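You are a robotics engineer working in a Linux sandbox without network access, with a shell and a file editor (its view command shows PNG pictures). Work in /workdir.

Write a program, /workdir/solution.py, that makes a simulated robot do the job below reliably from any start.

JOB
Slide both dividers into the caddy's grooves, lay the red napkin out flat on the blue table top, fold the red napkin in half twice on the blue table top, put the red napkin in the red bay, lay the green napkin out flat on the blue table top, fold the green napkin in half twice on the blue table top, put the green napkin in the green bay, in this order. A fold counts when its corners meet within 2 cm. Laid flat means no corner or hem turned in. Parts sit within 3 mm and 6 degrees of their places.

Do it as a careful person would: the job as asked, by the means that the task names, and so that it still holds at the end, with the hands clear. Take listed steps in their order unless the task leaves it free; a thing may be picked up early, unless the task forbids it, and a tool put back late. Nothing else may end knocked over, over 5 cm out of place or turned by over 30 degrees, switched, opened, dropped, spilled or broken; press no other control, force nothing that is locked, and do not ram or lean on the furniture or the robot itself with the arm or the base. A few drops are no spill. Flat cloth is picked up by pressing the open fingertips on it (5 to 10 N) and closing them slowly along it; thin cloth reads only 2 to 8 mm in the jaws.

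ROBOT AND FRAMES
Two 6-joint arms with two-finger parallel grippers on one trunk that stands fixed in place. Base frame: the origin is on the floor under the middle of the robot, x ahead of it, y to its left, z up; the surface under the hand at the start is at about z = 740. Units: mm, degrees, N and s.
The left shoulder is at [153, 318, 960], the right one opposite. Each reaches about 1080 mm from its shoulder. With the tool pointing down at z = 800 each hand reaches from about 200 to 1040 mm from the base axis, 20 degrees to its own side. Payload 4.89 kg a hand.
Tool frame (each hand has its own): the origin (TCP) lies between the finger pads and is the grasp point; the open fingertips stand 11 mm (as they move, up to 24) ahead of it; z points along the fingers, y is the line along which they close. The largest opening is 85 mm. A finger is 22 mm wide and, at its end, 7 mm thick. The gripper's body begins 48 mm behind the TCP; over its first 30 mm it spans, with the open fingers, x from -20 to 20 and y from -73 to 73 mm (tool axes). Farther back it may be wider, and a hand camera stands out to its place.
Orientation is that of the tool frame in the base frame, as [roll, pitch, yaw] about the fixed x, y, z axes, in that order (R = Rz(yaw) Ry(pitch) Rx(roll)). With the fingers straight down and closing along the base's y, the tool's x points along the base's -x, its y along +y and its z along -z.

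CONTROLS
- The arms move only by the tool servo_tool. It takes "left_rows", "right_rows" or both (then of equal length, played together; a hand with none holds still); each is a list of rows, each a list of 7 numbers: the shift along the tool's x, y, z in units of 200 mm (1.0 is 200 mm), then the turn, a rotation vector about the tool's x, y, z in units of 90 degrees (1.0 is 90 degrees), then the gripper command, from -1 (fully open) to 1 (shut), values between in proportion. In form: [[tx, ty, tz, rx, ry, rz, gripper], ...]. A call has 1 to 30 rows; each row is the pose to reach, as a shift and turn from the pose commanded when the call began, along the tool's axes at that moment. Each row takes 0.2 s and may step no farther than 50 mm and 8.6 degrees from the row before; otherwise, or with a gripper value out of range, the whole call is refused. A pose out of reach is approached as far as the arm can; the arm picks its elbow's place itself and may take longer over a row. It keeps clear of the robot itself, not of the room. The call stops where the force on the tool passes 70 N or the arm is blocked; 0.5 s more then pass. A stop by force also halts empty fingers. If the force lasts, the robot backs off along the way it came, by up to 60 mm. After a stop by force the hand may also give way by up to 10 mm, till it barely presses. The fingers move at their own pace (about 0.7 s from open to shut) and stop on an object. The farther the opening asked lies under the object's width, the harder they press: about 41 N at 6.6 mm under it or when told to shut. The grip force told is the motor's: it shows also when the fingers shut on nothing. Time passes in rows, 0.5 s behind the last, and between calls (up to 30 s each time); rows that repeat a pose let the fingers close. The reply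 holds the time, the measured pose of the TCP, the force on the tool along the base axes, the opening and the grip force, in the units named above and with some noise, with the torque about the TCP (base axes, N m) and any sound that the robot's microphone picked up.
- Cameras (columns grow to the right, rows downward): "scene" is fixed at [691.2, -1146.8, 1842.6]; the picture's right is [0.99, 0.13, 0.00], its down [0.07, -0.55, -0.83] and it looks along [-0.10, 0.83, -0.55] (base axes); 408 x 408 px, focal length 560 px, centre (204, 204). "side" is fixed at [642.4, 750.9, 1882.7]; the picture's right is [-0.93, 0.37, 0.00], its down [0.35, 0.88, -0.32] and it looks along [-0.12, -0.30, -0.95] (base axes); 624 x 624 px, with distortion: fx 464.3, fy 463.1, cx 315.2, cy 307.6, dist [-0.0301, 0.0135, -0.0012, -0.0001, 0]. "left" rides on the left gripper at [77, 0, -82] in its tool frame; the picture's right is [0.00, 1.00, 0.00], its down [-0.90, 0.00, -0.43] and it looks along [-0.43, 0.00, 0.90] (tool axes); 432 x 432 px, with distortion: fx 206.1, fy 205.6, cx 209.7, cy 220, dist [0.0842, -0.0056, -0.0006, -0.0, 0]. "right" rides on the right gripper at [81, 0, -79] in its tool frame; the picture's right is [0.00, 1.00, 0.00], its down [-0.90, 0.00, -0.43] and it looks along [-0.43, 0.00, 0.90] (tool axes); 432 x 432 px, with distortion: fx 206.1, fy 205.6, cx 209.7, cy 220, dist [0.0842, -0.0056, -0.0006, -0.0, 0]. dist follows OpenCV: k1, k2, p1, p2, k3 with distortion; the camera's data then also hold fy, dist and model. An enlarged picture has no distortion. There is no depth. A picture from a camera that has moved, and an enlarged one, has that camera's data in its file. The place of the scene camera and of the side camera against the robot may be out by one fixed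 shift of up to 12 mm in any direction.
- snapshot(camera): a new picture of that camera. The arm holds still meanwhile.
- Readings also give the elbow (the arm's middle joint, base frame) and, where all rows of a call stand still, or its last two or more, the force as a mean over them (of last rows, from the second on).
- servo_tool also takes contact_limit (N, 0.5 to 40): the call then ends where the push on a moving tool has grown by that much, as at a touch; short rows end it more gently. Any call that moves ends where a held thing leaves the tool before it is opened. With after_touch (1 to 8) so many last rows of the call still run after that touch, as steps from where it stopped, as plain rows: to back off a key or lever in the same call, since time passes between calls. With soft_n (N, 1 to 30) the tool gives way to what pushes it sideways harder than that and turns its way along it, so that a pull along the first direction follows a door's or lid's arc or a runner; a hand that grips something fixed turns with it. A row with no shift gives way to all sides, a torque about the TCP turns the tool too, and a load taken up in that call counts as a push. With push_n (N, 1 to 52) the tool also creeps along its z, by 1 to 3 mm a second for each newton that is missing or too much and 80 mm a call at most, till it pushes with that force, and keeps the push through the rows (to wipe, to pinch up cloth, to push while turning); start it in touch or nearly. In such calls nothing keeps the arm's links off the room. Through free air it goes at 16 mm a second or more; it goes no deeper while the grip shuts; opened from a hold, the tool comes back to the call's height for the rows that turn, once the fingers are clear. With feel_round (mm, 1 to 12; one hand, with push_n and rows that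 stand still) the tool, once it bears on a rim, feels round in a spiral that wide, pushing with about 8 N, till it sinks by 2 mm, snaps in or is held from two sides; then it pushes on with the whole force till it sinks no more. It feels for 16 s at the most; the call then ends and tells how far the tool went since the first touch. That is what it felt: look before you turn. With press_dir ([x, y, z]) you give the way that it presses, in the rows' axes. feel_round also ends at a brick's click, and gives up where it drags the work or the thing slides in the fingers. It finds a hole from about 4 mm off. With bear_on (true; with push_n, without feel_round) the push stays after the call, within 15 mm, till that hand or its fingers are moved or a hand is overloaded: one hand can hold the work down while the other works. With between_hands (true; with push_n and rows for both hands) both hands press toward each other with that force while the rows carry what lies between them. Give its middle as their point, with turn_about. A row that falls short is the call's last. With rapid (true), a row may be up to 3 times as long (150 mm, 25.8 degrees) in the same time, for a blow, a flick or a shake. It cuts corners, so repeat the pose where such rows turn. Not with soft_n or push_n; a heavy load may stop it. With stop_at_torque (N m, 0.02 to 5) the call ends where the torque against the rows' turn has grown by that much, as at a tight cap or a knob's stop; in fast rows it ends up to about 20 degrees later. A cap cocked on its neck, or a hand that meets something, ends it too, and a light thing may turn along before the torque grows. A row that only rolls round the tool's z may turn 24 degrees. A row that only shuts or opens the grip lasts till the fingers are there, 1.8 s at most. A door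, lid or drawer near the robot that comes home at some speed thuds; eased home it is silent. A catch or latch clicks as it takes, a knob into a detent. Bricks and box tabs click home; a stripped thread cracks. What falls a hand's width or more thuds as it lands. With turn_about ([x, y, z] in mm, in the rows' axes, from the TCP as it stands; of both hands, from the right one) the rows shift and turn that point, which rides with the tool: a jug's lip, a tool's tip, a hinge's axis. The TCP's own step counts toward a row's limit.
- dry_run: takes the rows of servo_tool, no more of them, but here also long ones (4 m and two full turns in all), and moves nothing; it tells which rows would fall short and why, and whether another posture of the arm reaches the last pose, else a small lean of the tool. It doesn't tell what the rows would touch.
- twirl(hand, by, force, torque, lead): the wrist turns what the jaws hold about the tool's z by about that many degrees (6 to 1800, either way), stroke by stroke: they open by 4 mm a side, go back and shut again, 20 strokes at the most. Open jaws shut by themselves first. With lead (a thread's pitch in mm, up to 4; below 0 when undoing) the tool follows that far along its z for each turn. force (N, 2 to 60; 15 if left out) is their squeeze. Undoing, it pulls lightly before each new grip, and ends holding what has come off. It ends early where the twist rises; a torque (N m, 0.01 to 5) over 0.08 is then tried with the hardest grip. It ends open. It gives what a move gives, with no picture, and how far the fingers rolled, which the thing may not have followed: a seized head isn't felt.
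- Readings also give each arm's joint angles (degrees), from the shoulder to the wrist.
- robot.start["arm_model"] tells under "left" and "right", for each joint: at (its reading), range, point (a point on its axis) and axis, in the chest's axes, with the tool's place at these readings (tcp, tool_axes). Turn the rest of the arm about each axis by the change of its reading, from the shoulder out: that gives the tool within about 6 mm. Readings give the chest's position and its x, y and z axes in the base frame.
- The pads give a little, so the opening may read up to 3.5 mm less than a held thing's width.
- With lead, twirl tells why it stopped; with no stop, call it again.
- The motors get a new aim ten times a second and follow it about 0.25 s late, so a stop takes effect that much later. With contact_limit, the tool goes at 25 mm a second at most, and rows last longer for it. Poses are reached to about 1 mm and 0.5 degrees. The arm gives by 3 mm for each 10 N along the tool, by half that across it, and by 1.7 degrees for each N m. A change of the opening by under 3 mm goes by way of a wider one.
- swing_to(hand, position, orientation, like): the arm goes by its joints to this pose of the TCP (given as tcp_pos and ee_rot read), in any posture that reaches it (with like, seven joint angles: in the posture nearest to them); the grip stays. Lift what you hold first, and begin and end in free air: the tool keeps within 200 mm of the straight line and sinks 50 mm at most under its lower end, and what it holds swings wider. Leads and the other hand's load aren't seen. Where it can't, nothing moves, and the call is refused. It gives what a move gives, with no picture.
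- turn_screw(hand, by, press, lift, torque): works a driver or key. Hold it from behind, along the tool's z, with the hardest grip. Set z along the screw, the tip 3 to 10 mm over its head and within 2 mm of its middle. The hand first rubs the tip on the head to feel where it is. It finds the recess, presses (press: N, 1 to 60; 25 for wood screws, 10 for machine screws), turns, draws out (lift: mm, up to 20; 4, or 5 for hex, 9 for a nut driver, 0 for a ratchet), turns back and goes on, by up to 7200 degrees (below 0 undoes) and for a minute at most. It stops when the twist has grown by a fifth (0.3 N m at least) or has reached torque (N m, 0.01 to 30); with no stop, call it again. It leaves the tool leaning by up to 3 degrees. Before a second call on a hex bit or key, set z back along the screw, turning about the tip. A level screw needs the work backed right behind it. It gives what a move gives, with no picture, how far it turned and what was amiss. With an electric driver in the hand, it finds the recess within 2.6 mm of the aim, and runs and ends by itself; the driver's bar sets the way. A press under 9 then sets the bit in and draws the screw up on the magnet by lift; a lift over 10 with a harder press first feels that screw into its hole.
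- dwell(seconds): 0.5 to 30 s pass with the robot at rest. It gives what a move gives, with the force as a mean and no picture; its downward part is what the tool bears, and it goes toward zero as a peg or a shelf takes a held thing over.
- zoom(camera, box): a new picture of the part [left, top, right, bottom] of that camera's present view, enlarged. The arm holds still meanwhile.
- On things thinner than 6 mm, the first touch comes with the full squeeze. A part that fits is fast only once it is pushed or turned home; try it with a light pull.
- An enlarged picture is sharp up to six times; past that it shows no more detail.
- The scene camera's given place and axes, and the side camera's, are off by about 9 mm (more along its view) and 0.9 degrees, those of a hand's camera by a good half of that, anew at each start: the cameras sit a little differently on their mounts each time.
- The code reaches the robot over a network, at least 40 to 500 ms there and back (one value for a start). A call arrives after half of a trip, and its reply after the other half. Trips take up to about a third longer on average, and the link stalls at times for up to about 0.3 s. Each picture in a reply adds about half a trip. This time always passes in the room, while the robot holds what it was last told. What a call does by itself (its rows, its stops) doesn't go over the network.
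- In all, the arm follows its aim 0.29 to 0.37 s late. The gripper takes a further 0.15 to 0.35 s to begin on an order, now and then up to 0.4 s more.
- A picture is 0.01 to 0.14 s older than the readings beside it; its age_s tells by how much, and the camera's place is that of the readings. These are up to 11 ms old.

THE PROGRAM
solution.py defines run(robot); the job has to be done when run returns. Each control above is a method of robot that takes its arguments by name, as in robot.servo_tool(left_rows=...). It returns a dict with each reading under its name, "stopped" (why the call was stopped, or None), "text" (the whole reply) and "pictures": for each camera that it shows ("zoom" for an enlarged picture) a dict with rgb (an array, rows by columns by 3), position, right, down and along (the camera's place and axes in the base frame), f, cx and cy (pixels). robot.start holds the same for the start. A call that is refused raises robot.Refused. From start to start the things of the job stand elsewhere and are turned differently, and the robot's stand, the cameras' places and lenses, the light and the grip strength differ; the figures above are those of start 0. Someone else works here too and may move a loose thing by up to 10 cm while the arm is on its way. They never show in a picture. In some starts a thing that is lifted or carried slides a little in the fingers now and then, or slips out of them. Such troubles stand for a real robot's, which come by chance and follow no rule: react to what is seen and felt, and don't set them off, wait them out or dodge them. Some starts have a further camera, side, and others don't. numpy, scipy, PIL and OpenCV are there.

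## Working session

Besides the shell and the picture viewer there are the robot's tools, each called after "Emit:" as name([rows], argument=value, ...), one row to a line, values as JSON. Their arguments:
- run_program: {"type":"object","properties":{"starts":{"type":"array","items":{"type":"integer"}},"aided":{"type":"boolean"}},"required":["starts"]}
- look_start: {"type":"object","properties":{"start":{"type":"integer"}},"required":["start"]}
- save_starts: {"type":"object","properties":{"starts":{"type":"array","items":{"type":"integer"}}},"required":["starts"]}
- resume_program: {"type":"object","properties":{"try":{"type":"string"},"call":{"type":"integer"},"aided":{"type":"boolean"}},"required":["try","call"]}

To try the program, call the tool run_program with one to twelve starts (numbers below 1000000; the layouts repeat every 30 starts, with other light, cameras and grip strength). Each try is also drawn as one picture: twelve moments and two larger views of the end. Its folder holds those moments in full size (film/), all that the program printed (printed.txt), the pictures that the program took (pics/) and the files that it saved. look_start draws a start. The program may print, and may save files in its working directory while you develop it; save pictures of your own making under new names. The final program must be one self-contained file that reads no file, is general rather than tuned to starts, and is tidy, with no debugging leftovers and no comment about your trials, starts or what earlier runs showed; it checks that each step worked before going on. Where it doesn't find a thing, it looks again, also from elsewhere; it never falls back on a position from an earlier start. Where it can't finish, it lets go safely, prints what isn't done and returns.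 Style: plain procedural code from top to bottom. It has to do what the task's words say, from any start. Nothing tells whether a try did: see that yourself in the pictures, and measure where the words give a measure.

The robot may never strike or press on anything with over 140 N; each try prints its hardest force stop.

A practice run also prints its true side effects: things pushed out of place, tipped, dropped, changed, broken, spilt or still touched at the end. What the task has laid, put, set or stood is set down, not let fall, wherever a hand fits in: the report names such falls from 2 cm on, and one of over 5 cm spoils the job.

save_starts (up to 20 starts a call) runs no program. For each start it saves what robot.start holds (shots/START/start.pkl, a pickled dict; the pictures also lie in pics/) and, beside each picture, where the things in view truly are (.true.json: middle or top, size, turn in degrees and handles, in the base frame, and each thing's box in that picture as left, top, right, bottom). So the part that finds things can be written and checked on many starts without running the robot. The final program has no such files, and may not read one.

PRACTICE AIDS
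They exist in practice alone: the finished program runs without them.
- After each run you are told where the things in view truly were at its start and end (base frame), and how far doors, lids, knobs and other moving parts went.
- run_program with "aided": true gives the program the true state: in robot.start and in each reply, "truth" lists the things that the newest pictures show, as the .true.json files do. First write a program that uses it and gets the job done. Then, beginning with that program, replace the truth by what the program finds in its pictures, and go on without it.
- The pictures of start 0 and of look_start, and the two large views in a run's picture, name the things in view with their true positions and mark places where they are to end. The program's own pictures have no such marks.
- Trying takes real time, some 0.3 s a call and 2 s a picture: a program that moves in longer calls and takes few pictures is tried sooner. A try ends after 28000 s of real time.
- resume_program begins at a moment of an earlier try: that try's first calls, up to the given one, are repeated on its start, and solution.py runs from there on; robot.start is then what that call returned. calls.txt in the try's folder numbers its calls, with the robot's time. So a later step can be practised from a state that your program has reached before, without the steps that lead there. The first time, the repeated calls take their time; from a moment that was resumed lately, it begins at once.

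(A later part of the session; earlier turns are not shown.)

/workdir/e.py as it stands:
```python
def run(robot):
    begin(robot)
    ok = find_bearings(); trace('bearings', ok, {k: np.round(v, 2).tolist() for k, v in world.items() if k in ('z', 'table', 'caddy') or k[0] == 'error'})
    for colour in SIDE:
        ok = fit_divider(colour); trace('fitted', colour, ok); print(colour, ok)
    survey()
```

```bash
cd /workdir; ls; ls src runs; wc -l src/*.py; cat mk.sh; nproc; free -g
```

```text
dv.py
e.py
kin.py
last.sh
lib0.py
lib1.py
mk.sh
mont.py
off.py
per0.py
pics
runs
shots
solution.py
src
start0
t1.py
tab.py
v
runs:
003_start0
004_start0
005_start0
006_start0
007_start0
008_start0
009_start0
010_start0
011_start0
012_start0
013_start0
014_start0
015_start0
016_start0
017_start0
018_start0
019_start0
020_start0
021_start0
022_start0
023_start0
024_start0
025_start0
026_start0
027_start0
028_start0
029_start0
030_start0
031_start1
031_start2
031_start3
031_start4
031_start5
031_start6
032_start1
032_start4
032_start6
033_start0
033_start1
033_start10
033_start11
033_start2
033_start3
033_start4
033_start5
033_start6
033_start7
033_start8
033_start9

src:
a_motion.py
b_camera.py
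c_caddy.py
d_table.py
dev.py
e_divider.py
  160 src/a_motion.py
   78 src/b_camera.py
  121 src/c_caddy.py
   72 src/d_table.py
   26 src/dev.py
  184 src/e_divider.py
  641 total
#!/bin/bash
cat src/[a-z]_*.py src/dev.py e.py > solution.py; python3 -m pyflakes solution.py 2>/dev/null; python3 -c "import ast;ast.parse(open('/workdir/solution.py').read())"
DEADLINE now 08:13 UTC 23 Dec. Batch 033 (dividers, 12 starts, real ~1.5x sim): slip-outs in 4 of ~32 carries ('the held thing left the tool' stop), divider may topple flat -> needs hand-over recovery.
Divider pivots in jaws (<6 N at one end) -> 12 deg trap. Held/seated divider hides felt inner edges -> measure caddy with empty hand above the middle. Table touch with shut fingers gave one 70 N spike -> dropped (table z=740 always).
Arm static error up to 1-3 mm after a move (no ringing), settle needs a loop. Overexposed cameras exist (start 3 left).
2
               total        used        free      shared  buff/cache   available
Mem:               3           0           3           0           0           3
Swap:              0           0           0
```

```bash
cd /workdir; cat src/a_motion.py src/b_camera.py
```

```text
import cv2
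import numpy as np
from scipy import ndimage, optimize
from scipy.spatial.transform import Rotation

HANDS = ('left', 'right')
SHOULDER = {'left': np.array([60.0, 420.0, 960.0]), 'right': np.array([60.0, -420.0, 960.0])}
TIP = 24.0  # the shut fingertips stand this far ahead of the TCP

world = {}  # the robot, its last reply and what has been measured
aim = {}    # per hand: fingertip x, y, z, yaw, lean along x, lean along y, opening
told = {}   # per hand: the tool pose last commanded


# ---------------------------------------------------------------- geometry

def vec(*parts):
    return np.hstack(parts).astype(float)


def norm(v):
    return np.linalg.norm(v, axis=-1)


def unit(v):
    return np.asarray(v, float) / norm(v)


def cross(a, b):
    return a[..., 0] * b[..., 1] - a[..., 1] * b[..., 0]


def heading(v):
    return np.degrees(np.arctan2(v[1], v[0]))


def towards(angle):
    return vec(np.cos(np.radians(angle)), np.sin(np.radians(angle)))


def wrap(angle, low=-180, period=360):
    return (angle - low) % period + low


# ---------------------------------------------------------------- moving

def reading(hand, name):
    return world['reply'][f'{hand}_{name}']


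def measured_pose(hand):
    turn = Rotation.from_euler('xyz', reading(hand, 'ee_rot'), degrees=True)
    return vec(reading(hand, 'tcp_pos')), turn.as_matrix()


def tip_rise(opening):
    """How far open fingertips stand behind shut ones."""
    return TIP + 32.6 - np.sqrt(57.15 ** 2 - (opening / 2 - 4.9) ** 2)


def leaning(lean):
    return Rotation.from_rotvec([lean[1], -lean[0], 0], degrees=True)


def tool_pose(hand, goal):
    """The TCP pose for an aim. The hand leans outward where it would not reach upright."""
    out = goal[:2] - SHOULDER[hand][:2]
    tilts = np.radians(np.arange(0, 35, 0.25))
    ahead = np.sqrt(out @ out - 127 ** 2) - 266 * np.sin(tilts) - 100 * np.cos(tilts)
    above = goal[2] + 266 * np.cos(tilts) - 100 * np.sin(tilts) - SHOULDER[hand][2]
    need = np.degrees(tilts[np.argmax(vec(np.hypot(ahead, above)[:-1], 0) < 820)])
    lean = goal[4:6] + (unit(out) * max(0, need - goal[4:6] @ unit(out)) if need else 0)
    axes = (leaning(lean) * Rotation.from_euler('z', goal[3], degrees=True)).as_matrix() * [-1, 1, -1]
    return goal[:3] - axes[:, 2] * TIP, axes


def take_stock(hand):
    """Make the aim what the arm really does."""
    told[hand] = place, axes = measured_pose(hand)
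    fingers = axes[:, 2]
    lean = fingers[:2] / max(norm(fingers[:2]), 1e-9) * np.degrees(np.arccos(min(1, -fingers[2])))
    upright = leaning(lean).inv().apply(axes[:, 1])
    joints = reading(hand, 'joint angles')
    wound = (joints[6] - joints[0]) * (1 if hand == 'left' else -1)
    opening = aim[hand][6] if hand in aim else min(85, reading(hand, 'gripper_width'))
    aim[hand] = vec(place + fingers * TIP, wrap(heading(upright) - 90, wound - 180), lean, opening)


def play(paths, **options):
    """Run the hands through lists of aims. Returns why they ended early, or None."""
    for first in range(0, len(next(iter(paths.values()))), 30):
        rows = {}
        for hand, path in paths.items():
            start, start_axes = told[hand]
            rows[hand + '_rows'] = []
            for aim[hand] in path[first:first + 30]:
                told[hand] = place, axes = tool_pose(hand, aim[hand])
                turn = Rotation.from_matrix(start_axes.T @ axes).as_rotvec(degrees=True)
                grip = np.clip(1 - 2 * aim[hand][6] / 85, -1, 1)
                rows[hand + '_rows'].append(vec(start_axes.T @ (place - start) / 200, turn / 90, grip).tolist())
        world['reply'] = world['robot'].servo_tool(**rows, **options)
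        short = 'out of reach' in world['reply']['text']
        if world['reply']['stopped'] or short:
            for hand in paths:
                take_stock(hand)
            return world['reply']['stopped'] or 'out of reach'
    return None


def to(at=None, z=None, yaw=None, lean=None, opening=None, by=None):
    """A waypoint; what is left out stays as it is."""
    return dict(at=at, z=z, yaw=yaw, lean=lean, opening=opening, by=by)


def reached(start, waypoint):
    goal = start.copy()
    for key, part in (('at', slice(0, 2)), ('z', 2), ('yaw', 3), ('lean', slice(4, 6)), ('opening', 6)):
        if waypoint[key] is not None:
            goal[part] = waypoint[key]
    if waypoint['by'] is not None:
        goal[:3] += waypoint['by']
    return goal


def rows_allowed(hand, path):
    poses = [tool_pose(hand, goal) for goal in path]
    return all(norm(a[0] - b[0]) < 47 and Rotation.from_matrix(a[1].T @ b[1]).magnitude() < np.radians(7.8)
               for a, b in zip(poses, poses[1:]))


def move(ways, step=45, **options):
    """Move the hands together through their waypoints, by at most step mm a row."""
    paths = {hand: [aim[hand]] for hand in ways}
    for k in range(max(map(len, ways.values()))):
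        legs = {hand: (paths[hand][-1], reached(paths[hand][-1], way[k] if k < len(way) else to()))
                for hand, way in ways.items()}
        count = max(1, *(int(np.ceil(norm(b[:3] - a[:3]) / step - 1e-6)) for a, b in legs.values()))
        while not all(rows_allowed(hand, np.linspace(a, b, count + 1)) for hand, (a, b) in legs.items()):
            count += 1
        for hand, (a, b) in legs.items():
            paths[hand] += list(np.linspace(a, b, count + 1)[1:])
    return play({hand: path[1:] for hand, path in paths.items()}, **options)


def go(hand, *waypoints, **options):
    return move({hand: waypoints}, **options)


def go_all(hands, *waypoints, **options):
    return move({hand: waypoints for hand in hands}, **options)


def settle(hand):
    """Take out the small difference between the aim and the measured pose."""
    goal = aim[hand]
    play({hand: [goal]})
    take_stock(hand)
    play({hand: [goal]})


# ---------------------------------------------------------------- cameras

def project(picture, points):
    local = (np.asarray(points, float) - picture['position']) @ picture['axes']
    return local[..., :2] / np.maximum(local[..., 2:], 1e-3) * picture['f'] + picture['centre']


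def corrected(picture, error):
    """The picture with its camera shifted and turned by the error of the mount."""
    return dict(picture, position=picture['position'] + picture['axes'] @ error[:3],
                axes=picture['axes'] @ Rotation.from_rotvec(error[3:], degrees=True).as_matrix())


def camera_data(shot):
    return dict(rgb=np.ascontiguousarray(shot['rgb']), position=vec(shot['position']), f=shot['f'],
                axes=np.array([shot['right'], shot['down'], shot['along']], float).T, centre=vec(shot['cx'], shot['cy']) - 0.5)


def note_camera(hand, shot):
    """Keep the hand camera's data in the tool's frame."""
    place, axes = measured_pose(hand)
    camera = camera_data(shot)
    world['camera', hand] = dict(camera, position=axes.T @ (camera['position'] - place), axes=axes.T @ camera['axes'])
    world['error', hand] = np.zeros(6)


def photo(hand, points=None):
    """An enlarged picture of the hand camera that takes in these points, or else its whole view."""
    camera = world['camera', hand]
    width = len(camera['rgb'])
    box = [0, 0, width, width]
    if points is not None:
        place, axes = measured_pose(hand)
        pixels = np.clip(project(camera, (np.asarray(points) - place) @ axes), 0, width)
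        half = np.clip(np.ptp(pixels, axis=0).max() / 2 + 4, 30, width / 2)
        middle = np.clip((pixels.min(0) + pixels.max(0)) / 2, half, width - half)
        box = [int(v) for v in vec(middle - half, middle + half)]
    shot = world['robot'].zoom(camera=hand, box=box)['pictures']['zoom']
    return corrected(camera_data(shot), world['error', hand])


def square(centre, size, z):
    return [vec(vec(centre) + size / 2 * vec(i, j), z) for i in (-1, 1) for j in (-1, 1)]


def on_plane(picture, pixels, z):
    """Where the rays through these pixels meet the level plane at height z."""
    flat = (np.asarray(pixels, float) - picture['centre']) / picture['f']
    rays = flat @ picture['axes'][:, :2].T + picture['axes'][:, 2]
    return picture['position'][:2] + rays[..., :2] * (z - picture['position'][2]) / rays[..., 2:]


def top_view(picture, low, high, z, step=1.0):
    """The picture redrawn from straight above on the plane at height z; rows run along x."""
    x, y = np.meshgrid(np.arange(low[0], high[0], step), np.arange(low[1], high[1], step), indexing='ij')
    pixels = project(picture, np.stack([x, y, np.full(x.shape, z)], -1)).astype(np.float32)
    rgb = cv2.remap(picture['rgb'].astype(np.float32), pixels[..., 0], pixels[..., 1], cv2.INTER_LINEAR,
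                    borderMode=cv2.BORDER_REPLICATE)
    seen = ((pixels >= 0) & (pixels <= len(picture['rgb']) - 1)).all(-1)
    return dict(rgb=rgb, seen=seen, origin=vec(low), step=step, places=np.stack([x, y], -1), pixels=pixels)


def sample(view, layer, points):
    index = (np.asarray(points) - view['origin']) / view['step']
    return ndimage.map_coordinates(layer, [index[..., 0], index[..., 1]], order=1, mode='nearest')


def largest(mask):
    labels, count = ndimage.label(mask)
    return labels == 1 + np.argmax(np.bincount(labels.ravel(), minlength=2)[1:]) if count else mask


def outline(mask):
    """The outer border of a mask as (column, row) pairs."""
    borders = cv2.findContours(mask.astype(np.uint8), cv2.RETR_EXTERNAL, cv2.CHAIN_APPROX_NONE)[0]
    return max(borders, key=len)[:, 0].astype(float)
```

```bash
cd /workdir; cat src/c_caddy.py src/d_table.py
```

```text
# ---------------------------------------------------------------- the caddy

SIDE = {'red': -1, 'green': 1}
FELT = vec(34.4, 217.7, 95.6)  # from the caddy's middle to a felt's near edge, far edge and side edges
WALL = 39                # height of the walls over the felt
GROOVE = 22.5            # from the caddy's middle to that of a groove


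def felt_colour(rgb, colour):
    """About 1 on felt of this colour, about 0 on wood and on the table."""
    red, green, blue = np.moveaxis(cv2.GaussianBlur(rgb.astype(np.float32), (0, 0), 0.7) + 3, -1, 0)
    tint = (green * green - red * blue) / (green * green + red * blue)
    return (tint - np.median(tint[abs(tint) < 0.2])) * SIDE[colour] * 2


def felt_border(picture, colour, near):
    """Pixels on the border of the felt that lies about the point near."""
    strength = cv2.resize(felt_colour(picture['rgb'], colour), None, fx=3, fy=3, interpolation=cv2.INTER_CUBIC)
    within = np.zeros(strength.shape, np.uint8)
    cv2.fillPoly(within, [cv2.convexHull((project(picture, square(near[:2], 320, near[2])) * 3).astype(np.int32))], 1)
    level = 0.45
    for _ in range(2):
        mask = largest(cv2.morphologyEx((strength > level) * within, cv2.MORPH_OPEN, np.ones((9, 9))))
        if mask.sum() < 5000:
            return np.zeros((0, 2))
        level = np.median(strength[mask]) * 0.5
    border = (outline(mask)[::6] + 0.5) / 3 - 0.5
    return border[((border > 3) & (border < len(picture['rgb']) - 4)).all(1)]


def beyond_edges(points, colour, caddy):
    """How far points lie beyond each of the four edges of a felt; caddy is x, y, z, heading."""
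    along, points = towards(caddy[3]) * SIDE[colour], points - caddy[:2]
    ahead, aside = points @ along, cross(along, points)
    return np.stack([FELT[0] - ahead, ahead - FELT[1], aside - FELT[2], -aside - FELT[2]], -1)


def fit_felts(borders, caddy, free):
    """Fit the caddy to felt borders (picture, colour, pixels), and with free the camera's error too."""
    def beyond(values):
        return [beyond_edges(on_plane(corrected(picture, values[4:]), pixels, values[2]), colour, values)
                for picture, colour, pixels in borders]

    def misfit(changed):
        values[moving] = changed
        return np.vstack(beyond(values))[np.flatnonzero(clear), edge[clear]]

    values = vec(caddy, np.zeros(6))
    moving = [0, 1, 3]
    for scale in (20, 8, 3, 1, 0.4):
        edge = np.vstack(beyond(values)).argmax(1)
        eyes = [np.tile(beyond_edges(picture['position'][:2], colour, values), (len(pixels), 1))
                for picture, colour, pixels in borders]
        clear = (edge == 0) | (np.vstack(eyes)[np.arange(len(edge)), edge] < 0)
        fit = optimize.least_squares(misfit, values[moving], loss='cauchy', f_scale=scale, max_nfev=20)
        values[moving] = fit.x
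        if free:
            moving = [0, 1, 3, *range(4, 10)]
    return values, np.median(abs(fit.fun))


def bay_middle(caddy, colour):
    return vec(caddy[:2] + towards(caddy[3]) * SIDE[colour] * FELT[:2].mean(), caddy[2])


def caddy_shape(caddy, z, margin=0):
    """The corners of the caddy's outside at height z."""
    along, across = towards(caddy[3]) * (FELT[1] + 13 + margin), towards(caddy[3] + 90) * (FELT[2] + 13 + margin)
    return [vec(caddy[:2] + i * along + j * across, z) for i in (-1, 1) for j in (-1, 1)]


def felt_borders(picture, caddy):
    return [(picture, colour, felt_border(picture, colour, bay_middle(caddy, colour))) for colour in SIDE]


def spot_caddy(view):
    """The caddy's rough place from its two felts, or None."""
    middles = []
    for colour in SIDE:
        mask = (felt_colour(view['rgb'], colour) > 0.5) & view['seen']
        mask = largest(ndimage.binary_opening(mask, iterations=int(20 / view['step'])))
        if mask.sum() * view['step'] ** 2 < 8000:
            return None
        middles.append(view['places'][mask].mean(0))
    return vec((middles[0] + middles[1]) / 2, world['z'] + 6, heading(middles[1] - middles[0]))


def calibrate(hand):
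    """Measure how the hand's camera sits on its mount, from views of the caddy with the hand turned and leaned."""
    caddy, side = world['caddy'], -1 if hand == 'left' else 1
    borders = []
    for yaw, lean, shift in ((0, (15, 0), 90), (-90, (0, 0), 60), (0, (0, 0), -100), (90, (0, 15), -120), (90, (0, 0), 110)):
        lean = vec(lean) * (1, side)
        middle = caddy[:2] + shift * towards(wrap(caddy[3], -90, 180)) + 50 * towards(yaw * side)
        place = vec(middle, caddy[2]) + leaning(lean).apply([0, 0, 270])
        go(hand, to(place[:2], place[2], yaw * side, lean, 85))
        borders += felt_borders(photo(hand, square(caddy[:2], 380, caddy[2])), caddy)
    if sum(len(pixels) > 50 for _, _, pixels in borders) < 7:
        return False
    values, misfit = fit_felts(borders, caddy, free=True)
    if misfit > 0.5 or norm(values[4:7]) > 35:
        return False
    world['caddy'] = values[:4]
    world['error', hand] = world['error', hand] + values[4:]
    return True


def check_caddy(hand):
    """Measure the caddy anew from where the hand is. Returns how far it has moved, or None if it is not made out."""
    caddy = world['caddy']
    picture = photo(hand, square(caddy[:2], 330, caddy[2]))
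    borders = felt_borders(picture, caddy)
    if min(len(pixels) for _, _, pixels in borders) < 50:
        return None
    values, misfit = fit_felts(borders, caddy, free=False)
    if misfit > 0.6:
        return None
    world['caddy'] = values[:4]
    return norm(values[:2] - caddy[:2]) + 2 * abs(values[3] - caddy[3])


# ---------------------------------------------------------------- the table

AREA = vec(250, -250), vec(1000, 950)  # what is searched in front of the robot


def warmth(view):
    """About 0 on the blue table, 0.2 on white cloth and 0.4 on wood, whatever the camera's colour cast."""
    red, green, blue = np.moveaxis(cv2.GaussianBlur(view['rgb'], (0, 0), 0.6) + 3, -1, 0)
    warm = (red - blue) / (red + blue) + 0.15 * np.clip((red - 240) / 15, 0, 1)
    lit = view['seen'] & (green > 0.4 * np.median(green[view['seen']])) & (green < 1.35 * blue)
    bluest = np.percentile(warm[lit], 10)
    return warm - np.median(warm[lit & (warm < bluest + 0.08)])


def on_table(places, margin=0):
    return ((places > world['table'][0] + margin) & (places < world['table'][1] - margin)).all(-1)


def park(hand):
    side = 1 if hand == 'left' else -1
    go(hand, to(z=max(aim[hand][2], world['z'] + 260)), to((440, 130 + 480 * side), world['z'] + 320, 0, (0, 0)))


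def survey(attempt=0):
    """A top view of the whole table with the left camera. Notes its edges and the caddy, and returns it, or None."""
    if aim['right'][1] > -300:
        park('right')
    place = vec(520, 350) + [(0, 0), (-30, -110), (-30, 110)][attempt % 3]
    go('left', to(z=max(aim['left'][2], world['z'] + 260)), to(place, world['z'] + 480, 0, (0, 0), 85))
    picture = photo('left')
    view = top_view(picture, *AREA, world['z'], 3.0)
    view['picture'] = picture
    view['bare'] = largest(ndimage.binary_opening((warmth(view) < 0.09) & view['seen'], iterations=2))
    if view['bare'].sum() * view['step'] ** 2 < 100000:
        return None
    world['table'] = np.percentile(view['places'][view['bare']], [0.1, 99.9], axis=0)
    caddy = spot_caddy(view)
    if 'caddy' not in world and caddy is not None:
        world['caddy'] = caddy
    return view


def feel_table(view):
    """Touch the table where it is bare, for its height."""
    room = ndimage.distance_transform_edt(view['bare']) * view['step']
    spot = view['places'].reshape(-1, 2)[np.argmax(np.minimum(room, 80) - norm(view['places'] - (480, 400)) / 20)]
    go('left', to(spot, world['z'] + 120, opening=0), to(z=world['z'] + 25))
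    touched = go('left', to(z=world['z'] - 20), step=3, contact_limit=4)
    if touched:
        world['z'] = aim['left'][2]
    go('left', to(z=world['z'] + 200))
    return bool(touched)


def find_bearings():
    """Measure the table, the caddy and both hand cameras."""
    world['z'] = 740.0
    for attempt in range(3):
        world.pop('caddy', None)
        view = survey(attempt)
        if view is None or 'caddy' not in world or not feel_table(view):
            continue
        world['caddy'][2] = world['z'] + 6
        if calibrate('left'):
            park('left')
            done = calibrate('right')
            park('right')
            if done:
                return True
    return False
```

```bash
cd /workdir; cat src/e_divider.py src/dev.py e.py off.py mont.py last.sh
```

```text
# ---------------------------------------------------------------- the dividers

LENGTH, THICK, TALL = 198, 10, 52
GRIP_DEPTH = 26  # of the fingertips under a divider's top


def wood_view(picture, low, high, step):
    """A top view at the height of a standing divider's top, with how much each place looks like wood on the table."""
    view = top_view(picture, low, high, world['z'] + TALL, step)
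    caddy = np.zeros(picture['rgb'].shape[:2], np.uint8)
    corners = [caddy_shape(world['caddy'], world['z'] + z, 2) for z in (0, 6 + WALL)]
    cv2.fillPoly(caddy, [cv2.convexHull(project(picture, np.vstack(corners)).astype(np.int32))], 1)
    usable = view['seen'] & (cv2.remap(caddy, view['pixels'], None, cv2.INTER_NEAREST) == 0)
    usable &= on_table(on_plane(picture, view['pixels'], world['z']), 6)
    view['wood'] = np.clip((warmth(view) - 0.05) / 0.27, 0, 1) * usable
    return view


def bar_score(view, bar, rim):
    """How well the outline of a divider's top at x, y, heading parts wood from table."""
    along, across = towards(bar[2]), towards(bar[2] + 90)
    steps, score = np.linspace(-1, 1, 41)[:, None], 0
    for sign in (-1, 1):
        for edge, out in ((bar[:2] + steps * along * (LENGTH / 2 - 4) + sign * across * THICK / 2, sign * across),
                          (bar[:2] + steps * across * (THICK / 2 - 2) + sign * along * LENGTH / 2, sign * along)):
            depths = np.linspace(0.2, 1, 4)[:, None, None] * rim * out
            score += (sample(view, view['wood'], edge - depths * min(1, 8 / rim)).mean()
                      - sample(view, view['wood'], edge + depths).mean())
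    return score / 4


def spot_dividers(view):
    """Rough places of the dividers that stand on the table, as x, y, heading."""
    wood, step = view['wood'].astype(np.float32), view['step']
    half = int(LENGTH / 2 / step) + 2
    x, y = np.mgrid[-half:half + 1, -half:half + 1] * step
    headings = np.arange(-180, 0, 2.0)
    scores = []
    for angle in headings:
        ahead, aside = abs(np.dstack([x, y]) @ towards(angle)), abs(np.dstack([x, y]) @ towards(angle + 90))
        core, flanks = (ahead < LENGTH / 2) & (aside < 3.5), (ahead < LENGTH / 2) & (aside > 22) & (aside < 30)
        kernel = core / core.sum() - 0.4 * flanks / flanks.sum()
        scores.append(cv2.filter2D(wood, -1, kernel.astype(np.float32), borderType=cv2.BORDER_CONSTANT))
    best, turn = np.max(scores, 0), np.argmax(scores, 0)
    bars = []
    while best.max() > 0.7 and len(bars) < 2:
        index = np.unravel_index(np.argmax(best), best.shape)
        bars.append(vec(view['places'][index], headings[turn[index]]))
        offset = view['places'] - bars[-1][:2]
        best[(abs(cross(towards(bars[-1][2]), offset)) < 25) & (norm(offset) < 120)] = 0
    return bars


def aim_at_divider(bar):
    """Hover over the divider and measure it until the hand stands right above it. Returns its place, or None."""
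    for _ in range(5):
        go('left', to(bar[:2], world['z'] + 220, bar[2], (0, 0), 85))
        picture = photo('left', square(bar[:2], 250, world['z'] + TALL))
        bars = spot_dividers(wood_view(picture, bar[:2] - 150, bar[:2] + 150, 2.0))
        if not bars:
            return None
        found = min(bars, key=lambda other: norm(other[:2] - bar[:2]))
        found[2] = wrap(found[2], bar[2] - 90, 180)
        view = wood_view(picture, found[:2] - 125, found[:2] + 125, 0.5)
        for rim in (12, 5, 2.5):
            simplex = found + np.vstack([np.zeros(3), np.diag([1, 1, 0.4])]) * rim / 2
            found = optimize.minimize(lambda guess: -bar_score(view, guess, rim), found, method='Nelder-Mead',
                                      options=dict(initial_simplex=simplex, xatol=0.03, fatol=1e-4)).x
        if norm(found[:2] - bar[:2]) < 3 and abs(found[2] - bar[2]) < 2:
            return found
        bar = vec(found[:2], wrap(found[2], -160, 180))
    return None


def holds_divider():
    return abs(reading('left', 'gripper_width') - THICK) < 4


def grasp_divider(bar):
    """Grip the standing divider at its middle and lift it. Returns its middle along the hand's heading, or None."""
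    top = world['z'] + TALL
    go('left', to(bar[:2], top + 12, bar[2], opening=32))
    if go('left', to(z=top - GRIP_DEPTH), step=5, contact_limit=8):
        go('left', to(z=top + 80))
        return None
    settle('left')
    go('left', to(opening=0), to(), to())
    offset = (bar[:2] - measured_pose('left')[0][:2]) @ towards(bar[2])
    if not holds_divider():
        go('left', to(opening=40), to(), to(z=top + 80))
        return None
    go('left', to(by=(0, 0, 75)), step=25)
    return offset


def groove(colour):
    """The middle of the groove beside a bay and the hand's heading along it."""
    caddy = world['caddy']
    return vec(caddy[:2] + towards(caddy[3]) * SIDE[colour] * GROOVE, wrap(caddy[3] - 90, -160, 180))


def slide_in(colour, offset):
    """Lower the held divider into a groove, feeling for it. Returns whether it went in."""
    seated = world['caddy'][2] + TALL - GRIP_DEPTH
    for _ in range(4):
        place = groove(colour)
        go('left', to(place[:2], seated + 110, place[2]), step=30)
        if not holds_divider():
            return False
        moved = check_caddy('left')
        if moved is not None and moved < 6:
            break
    else:
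        return False
    place = groove(colour)
    along, across = towards(place[2]), towards(place[2] + 90)
    middle = place[:2] - offset * along
    asides = [0, 1.2, -1.2, 2.4, -2.4, 3.6, -3.6]
    clear = seated + WALL + 12
    for _ in range(12):
        go('left', to(middle + asides[0] * across, clear, place[2]), step=25)
        settle('left')
        go('left', to(z=seated - 6), step=5, contact_limit=6)
        height = aim['left'][2] - seated
        if not holds_divider():
            return False
        if height < WALL / 2:
            return True
        world['reply'] = world['robot'].dwell(seconds=0.5)
        push = max(reading('left', 'force')[2], 3)
        lever = -vec(reading('left', 'ft_torque')[:2]) @ across / push * 1000
        trace('caught', colour, height, lever, push, asides[0])
        clear = aim['left'][2] + 8
        go('left', to(z=clear))
        if height > WALL - 1.5 and abs(lever) > 50:
            middle = middle - np.sign(lever) * 1.5 * along
        elif len(asides) > 1:
            asides.pop(0)
        else:
            break
    return False


def divider_sits(colour):
    """Press on the divider's top with the shut fingers; it must stand at the height of one that is home."""
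    place, top = groove(colour), world['caddy'][2] + TALL
    go('left', to(z=top + 25), to(place[:2], yaw=place[2], opening=0), to(), to(), to(z=top + 12))
    touched = go('left', to(z=top - 8), step=3, contact_limit=10)
    height = aim['left'][2] - top
    trace('sits', colour, touched, height)
    go('left', to(z=top + 120))
    return bool(touched) and abs(height) < 2.5


def set_divider_down(bar):
    """Stand the held divider on the table again."""
    go('left', to(z=world['caddy'][2] + 2 * TALL + 20 - GRIP_DEPTH), step=20)
    go('left', to(bar[:2], yaw=bar[2]), to(z=world['z'] + TALL - GRIP_DEPTH + 25), step=30)
    go('left', to(z=world['z'] + TALL - GRIP_DEPTH - 5), step=4, contact_limit=5)
    go('left', to(opening=32), to(), to(), to(by=(0, 0, 100)))


def fit_divider(colour):
    """Take a divider from the table and slide it into the groove beside a bay."""
    for attempt in range(6):
        view = survey(attempt)
        bars = spot_dividers(wood_view(view['picture'], *AREA, 3.0)) if view else []
        if not bars:
            continue
        bar = min(bars, key=lambda other: SIDE['green' if colour == 'red' else 'red'] * other[:2] @ towards(world['caddy'][3]))
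        bar = aim_at_divider(vec(bar[:2], wrap(bar[2], -160, 180)))
        offset = None if bar is None else grasp_divider(bar)
        trace('divider', bar, offset)
        if offset is None:
            continue
        if slide_in(colour, offset):
            go('left', to(opening=24), to(), to())
            if divider_sits(colour):
                return True
        elif holds_divider():
            set_divider_down(bar)
    return False


import time, pickle
_play = play
def play(paths, **options):
    t = world['reply']['clock']; r = _play(paths, **options)
    if r and 'as was asked' not in r: print('   STOP', round(world['reply']['clock'], 1), r, '|', ' | '.join(l for l in world['reply']['text'].split('\n') if 'reach' in l or 'stops so far' in l)[:300])
    return r
T0 = time.time()
def st(h, tag=''):
    p, R = measured_pose(h); print(' ', tag, h, world['reply']['clock'], (p+R[:, 2]*TIP).round(1), 'F', reading(h, 'force'), 'T', reading(h, 'ft_torque'), 'w', reading(h, 'gripper_width'), reading(h, 'grip_force'), 'real', round(time.time()-T0))
def begin(robot):
    world['robot'] = robot; world['reply'] = robot.start
    if 'left_tcp_pos' not in world['reply']: world['reply'] = robot.dwell(seconds=0.5)
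    for h in HANDS:
        take_stock(h)
        if aim[h][6] < 12: aim[h][6] = 0
        note_camera(h, robot.start['pictures'].get(h) or robot.snapshot(camera=h)['pictures'][h])
_log = open('log.txt', 'w')
_print = print
def log(*a): _print(*a, file=_log, flush=True)
np.set_printoptions(precision=2, suppress=True, linewidth=170)
def st(h, tag=''):
    p, R = measured_pose(h); log(' ', tag, h, world['reply']['clock'], (p+R[:, 2]*TIP).round(1), 'F', reading(h, 'force'), 'T', reading(h, 'ft_torque'), 'w', reading(h, 'gripper_width'), reading(h, 'grip_force'), 'real', round(time.time()-T0))
def things(name): return [t for t in world['reply'].get('truth', []) if t['name'] == name]
def trace(tag, *a):
    log(round(world['reply']['clock']), f'[{round(time.time()-T0)}]', tag, *[np.round(v, 2) if isinstance(v, (float, np.ndarray)) else v for v in a])
    if tag in ('divider', 'caught'): log('      truth', [(t['centre'], t['yaw'], t.get('tilt')) for t in things('divider')], 'tcp', measured_pose('left')[0], aim['left'][3:])
def run(robot):
    begin(robot)
    ok = find_bearings(); trace('bearings', ok, {k: np.round(v, 2).tolist() for k, v in world.items() if k in ('z', 'table', 'caddy') or k[0] == 'error'})
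    for colour in SIDE:
        ok = fit_divider(colour); trace('fitted', colour, ok); print(colour, ok)
    survey()
import glob, json, sys, cv2, numpy as np
for f in sorted(glob.glob('/workdir/src/[a-z]_*.py')): exec(open(f).read())
def loadpic(f):
    j = json.load(open(f[:-4] + '.json')); j['rgb'] = cv2.imread(f)[..., ::-1].copy(); return camera_data(j)
def zooms(run): return sorted(glob.glob(f'/workdir/runs/{run}/pics/*zoom.png'), key=lambda f: int(f.split('/')[-1].split('_')[0]))
def save(name, im): cv2.imwrite('/workdir/v/' + name, np.clip(im, 0, 255).astype(np.uint8)[..., ::-1] if im.ndim == 3 else np.clip(im, 0, 255).astype(np.uint8))
def tile(ims, cols):
    h, w = max(i.shape[0] for i in ims), max(i.shape[1] for i in ims); out = np.zeros((h * ((len(ims) + cols - 1) // cols), w * cols, 3))
    for k, i in enumerate(ims): out[k // cols * h:, k % cols * w:][:i.shape[0], :i.shape[1]] = i if i.ndim == 3 else i[..., None]
    return out
np.set_printoptions(precision=2, suppress=True, linewidth=170)
import sys,cv2,numpy as np
def montage(files,out,cols=4,size=None,labels=None):
    ims=[cv2.imread(f) if isinstance(f,str) else f for f in files]
    if size is None: size=max(i.shape[0] for i in ims)
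    o=[]
    for k,i in enumerate(ims):
        s=size/max(i.shape[:2])
        i=cv2.resize(i,None,fx=s,fy=s,interpolation=cv2.INTER_AREA if s<1 else cv2.INTER_CUBIC)
        c=np.zeros((size,size,3),np.uint8); c[:i.shape[0],:i.shape[1]]=i[:size,:size]
        lab=labels[k] if labels else (files[k].split('/')[-1][:-4] if isinstance(files[k],str) else str(k))
        cv2.putText(c,lab,(3,14),0,0.5,(0,0,0),3);cv2.putText(c,lab,(3,14),0,0.5,(0,255,255),1)
        o.append(c)
    while len(o)%cols: o.append(np.zeros_like(o[0]))
    cv2.imwrite(out,np.vstack([np.hstack(o[r:r+cols]) for r in range(0,len(o),cols)]))
if __name__=='__main__':
    montage(sys.argv[4:],sys.argv[1],int(sys.argv[2]),int(sys.argv[3]))
#!/bin/bash
# last.sh cols size : montage of the newest run's own zooms
d=$(ls -d runs/*/ | tail -1); tail -1 $d/calls.txt
python3 mont.py v/a.png ${1:-3} ${2:-500} $(ls $d/pics/*zoom.png | tail -${3:-12})
```

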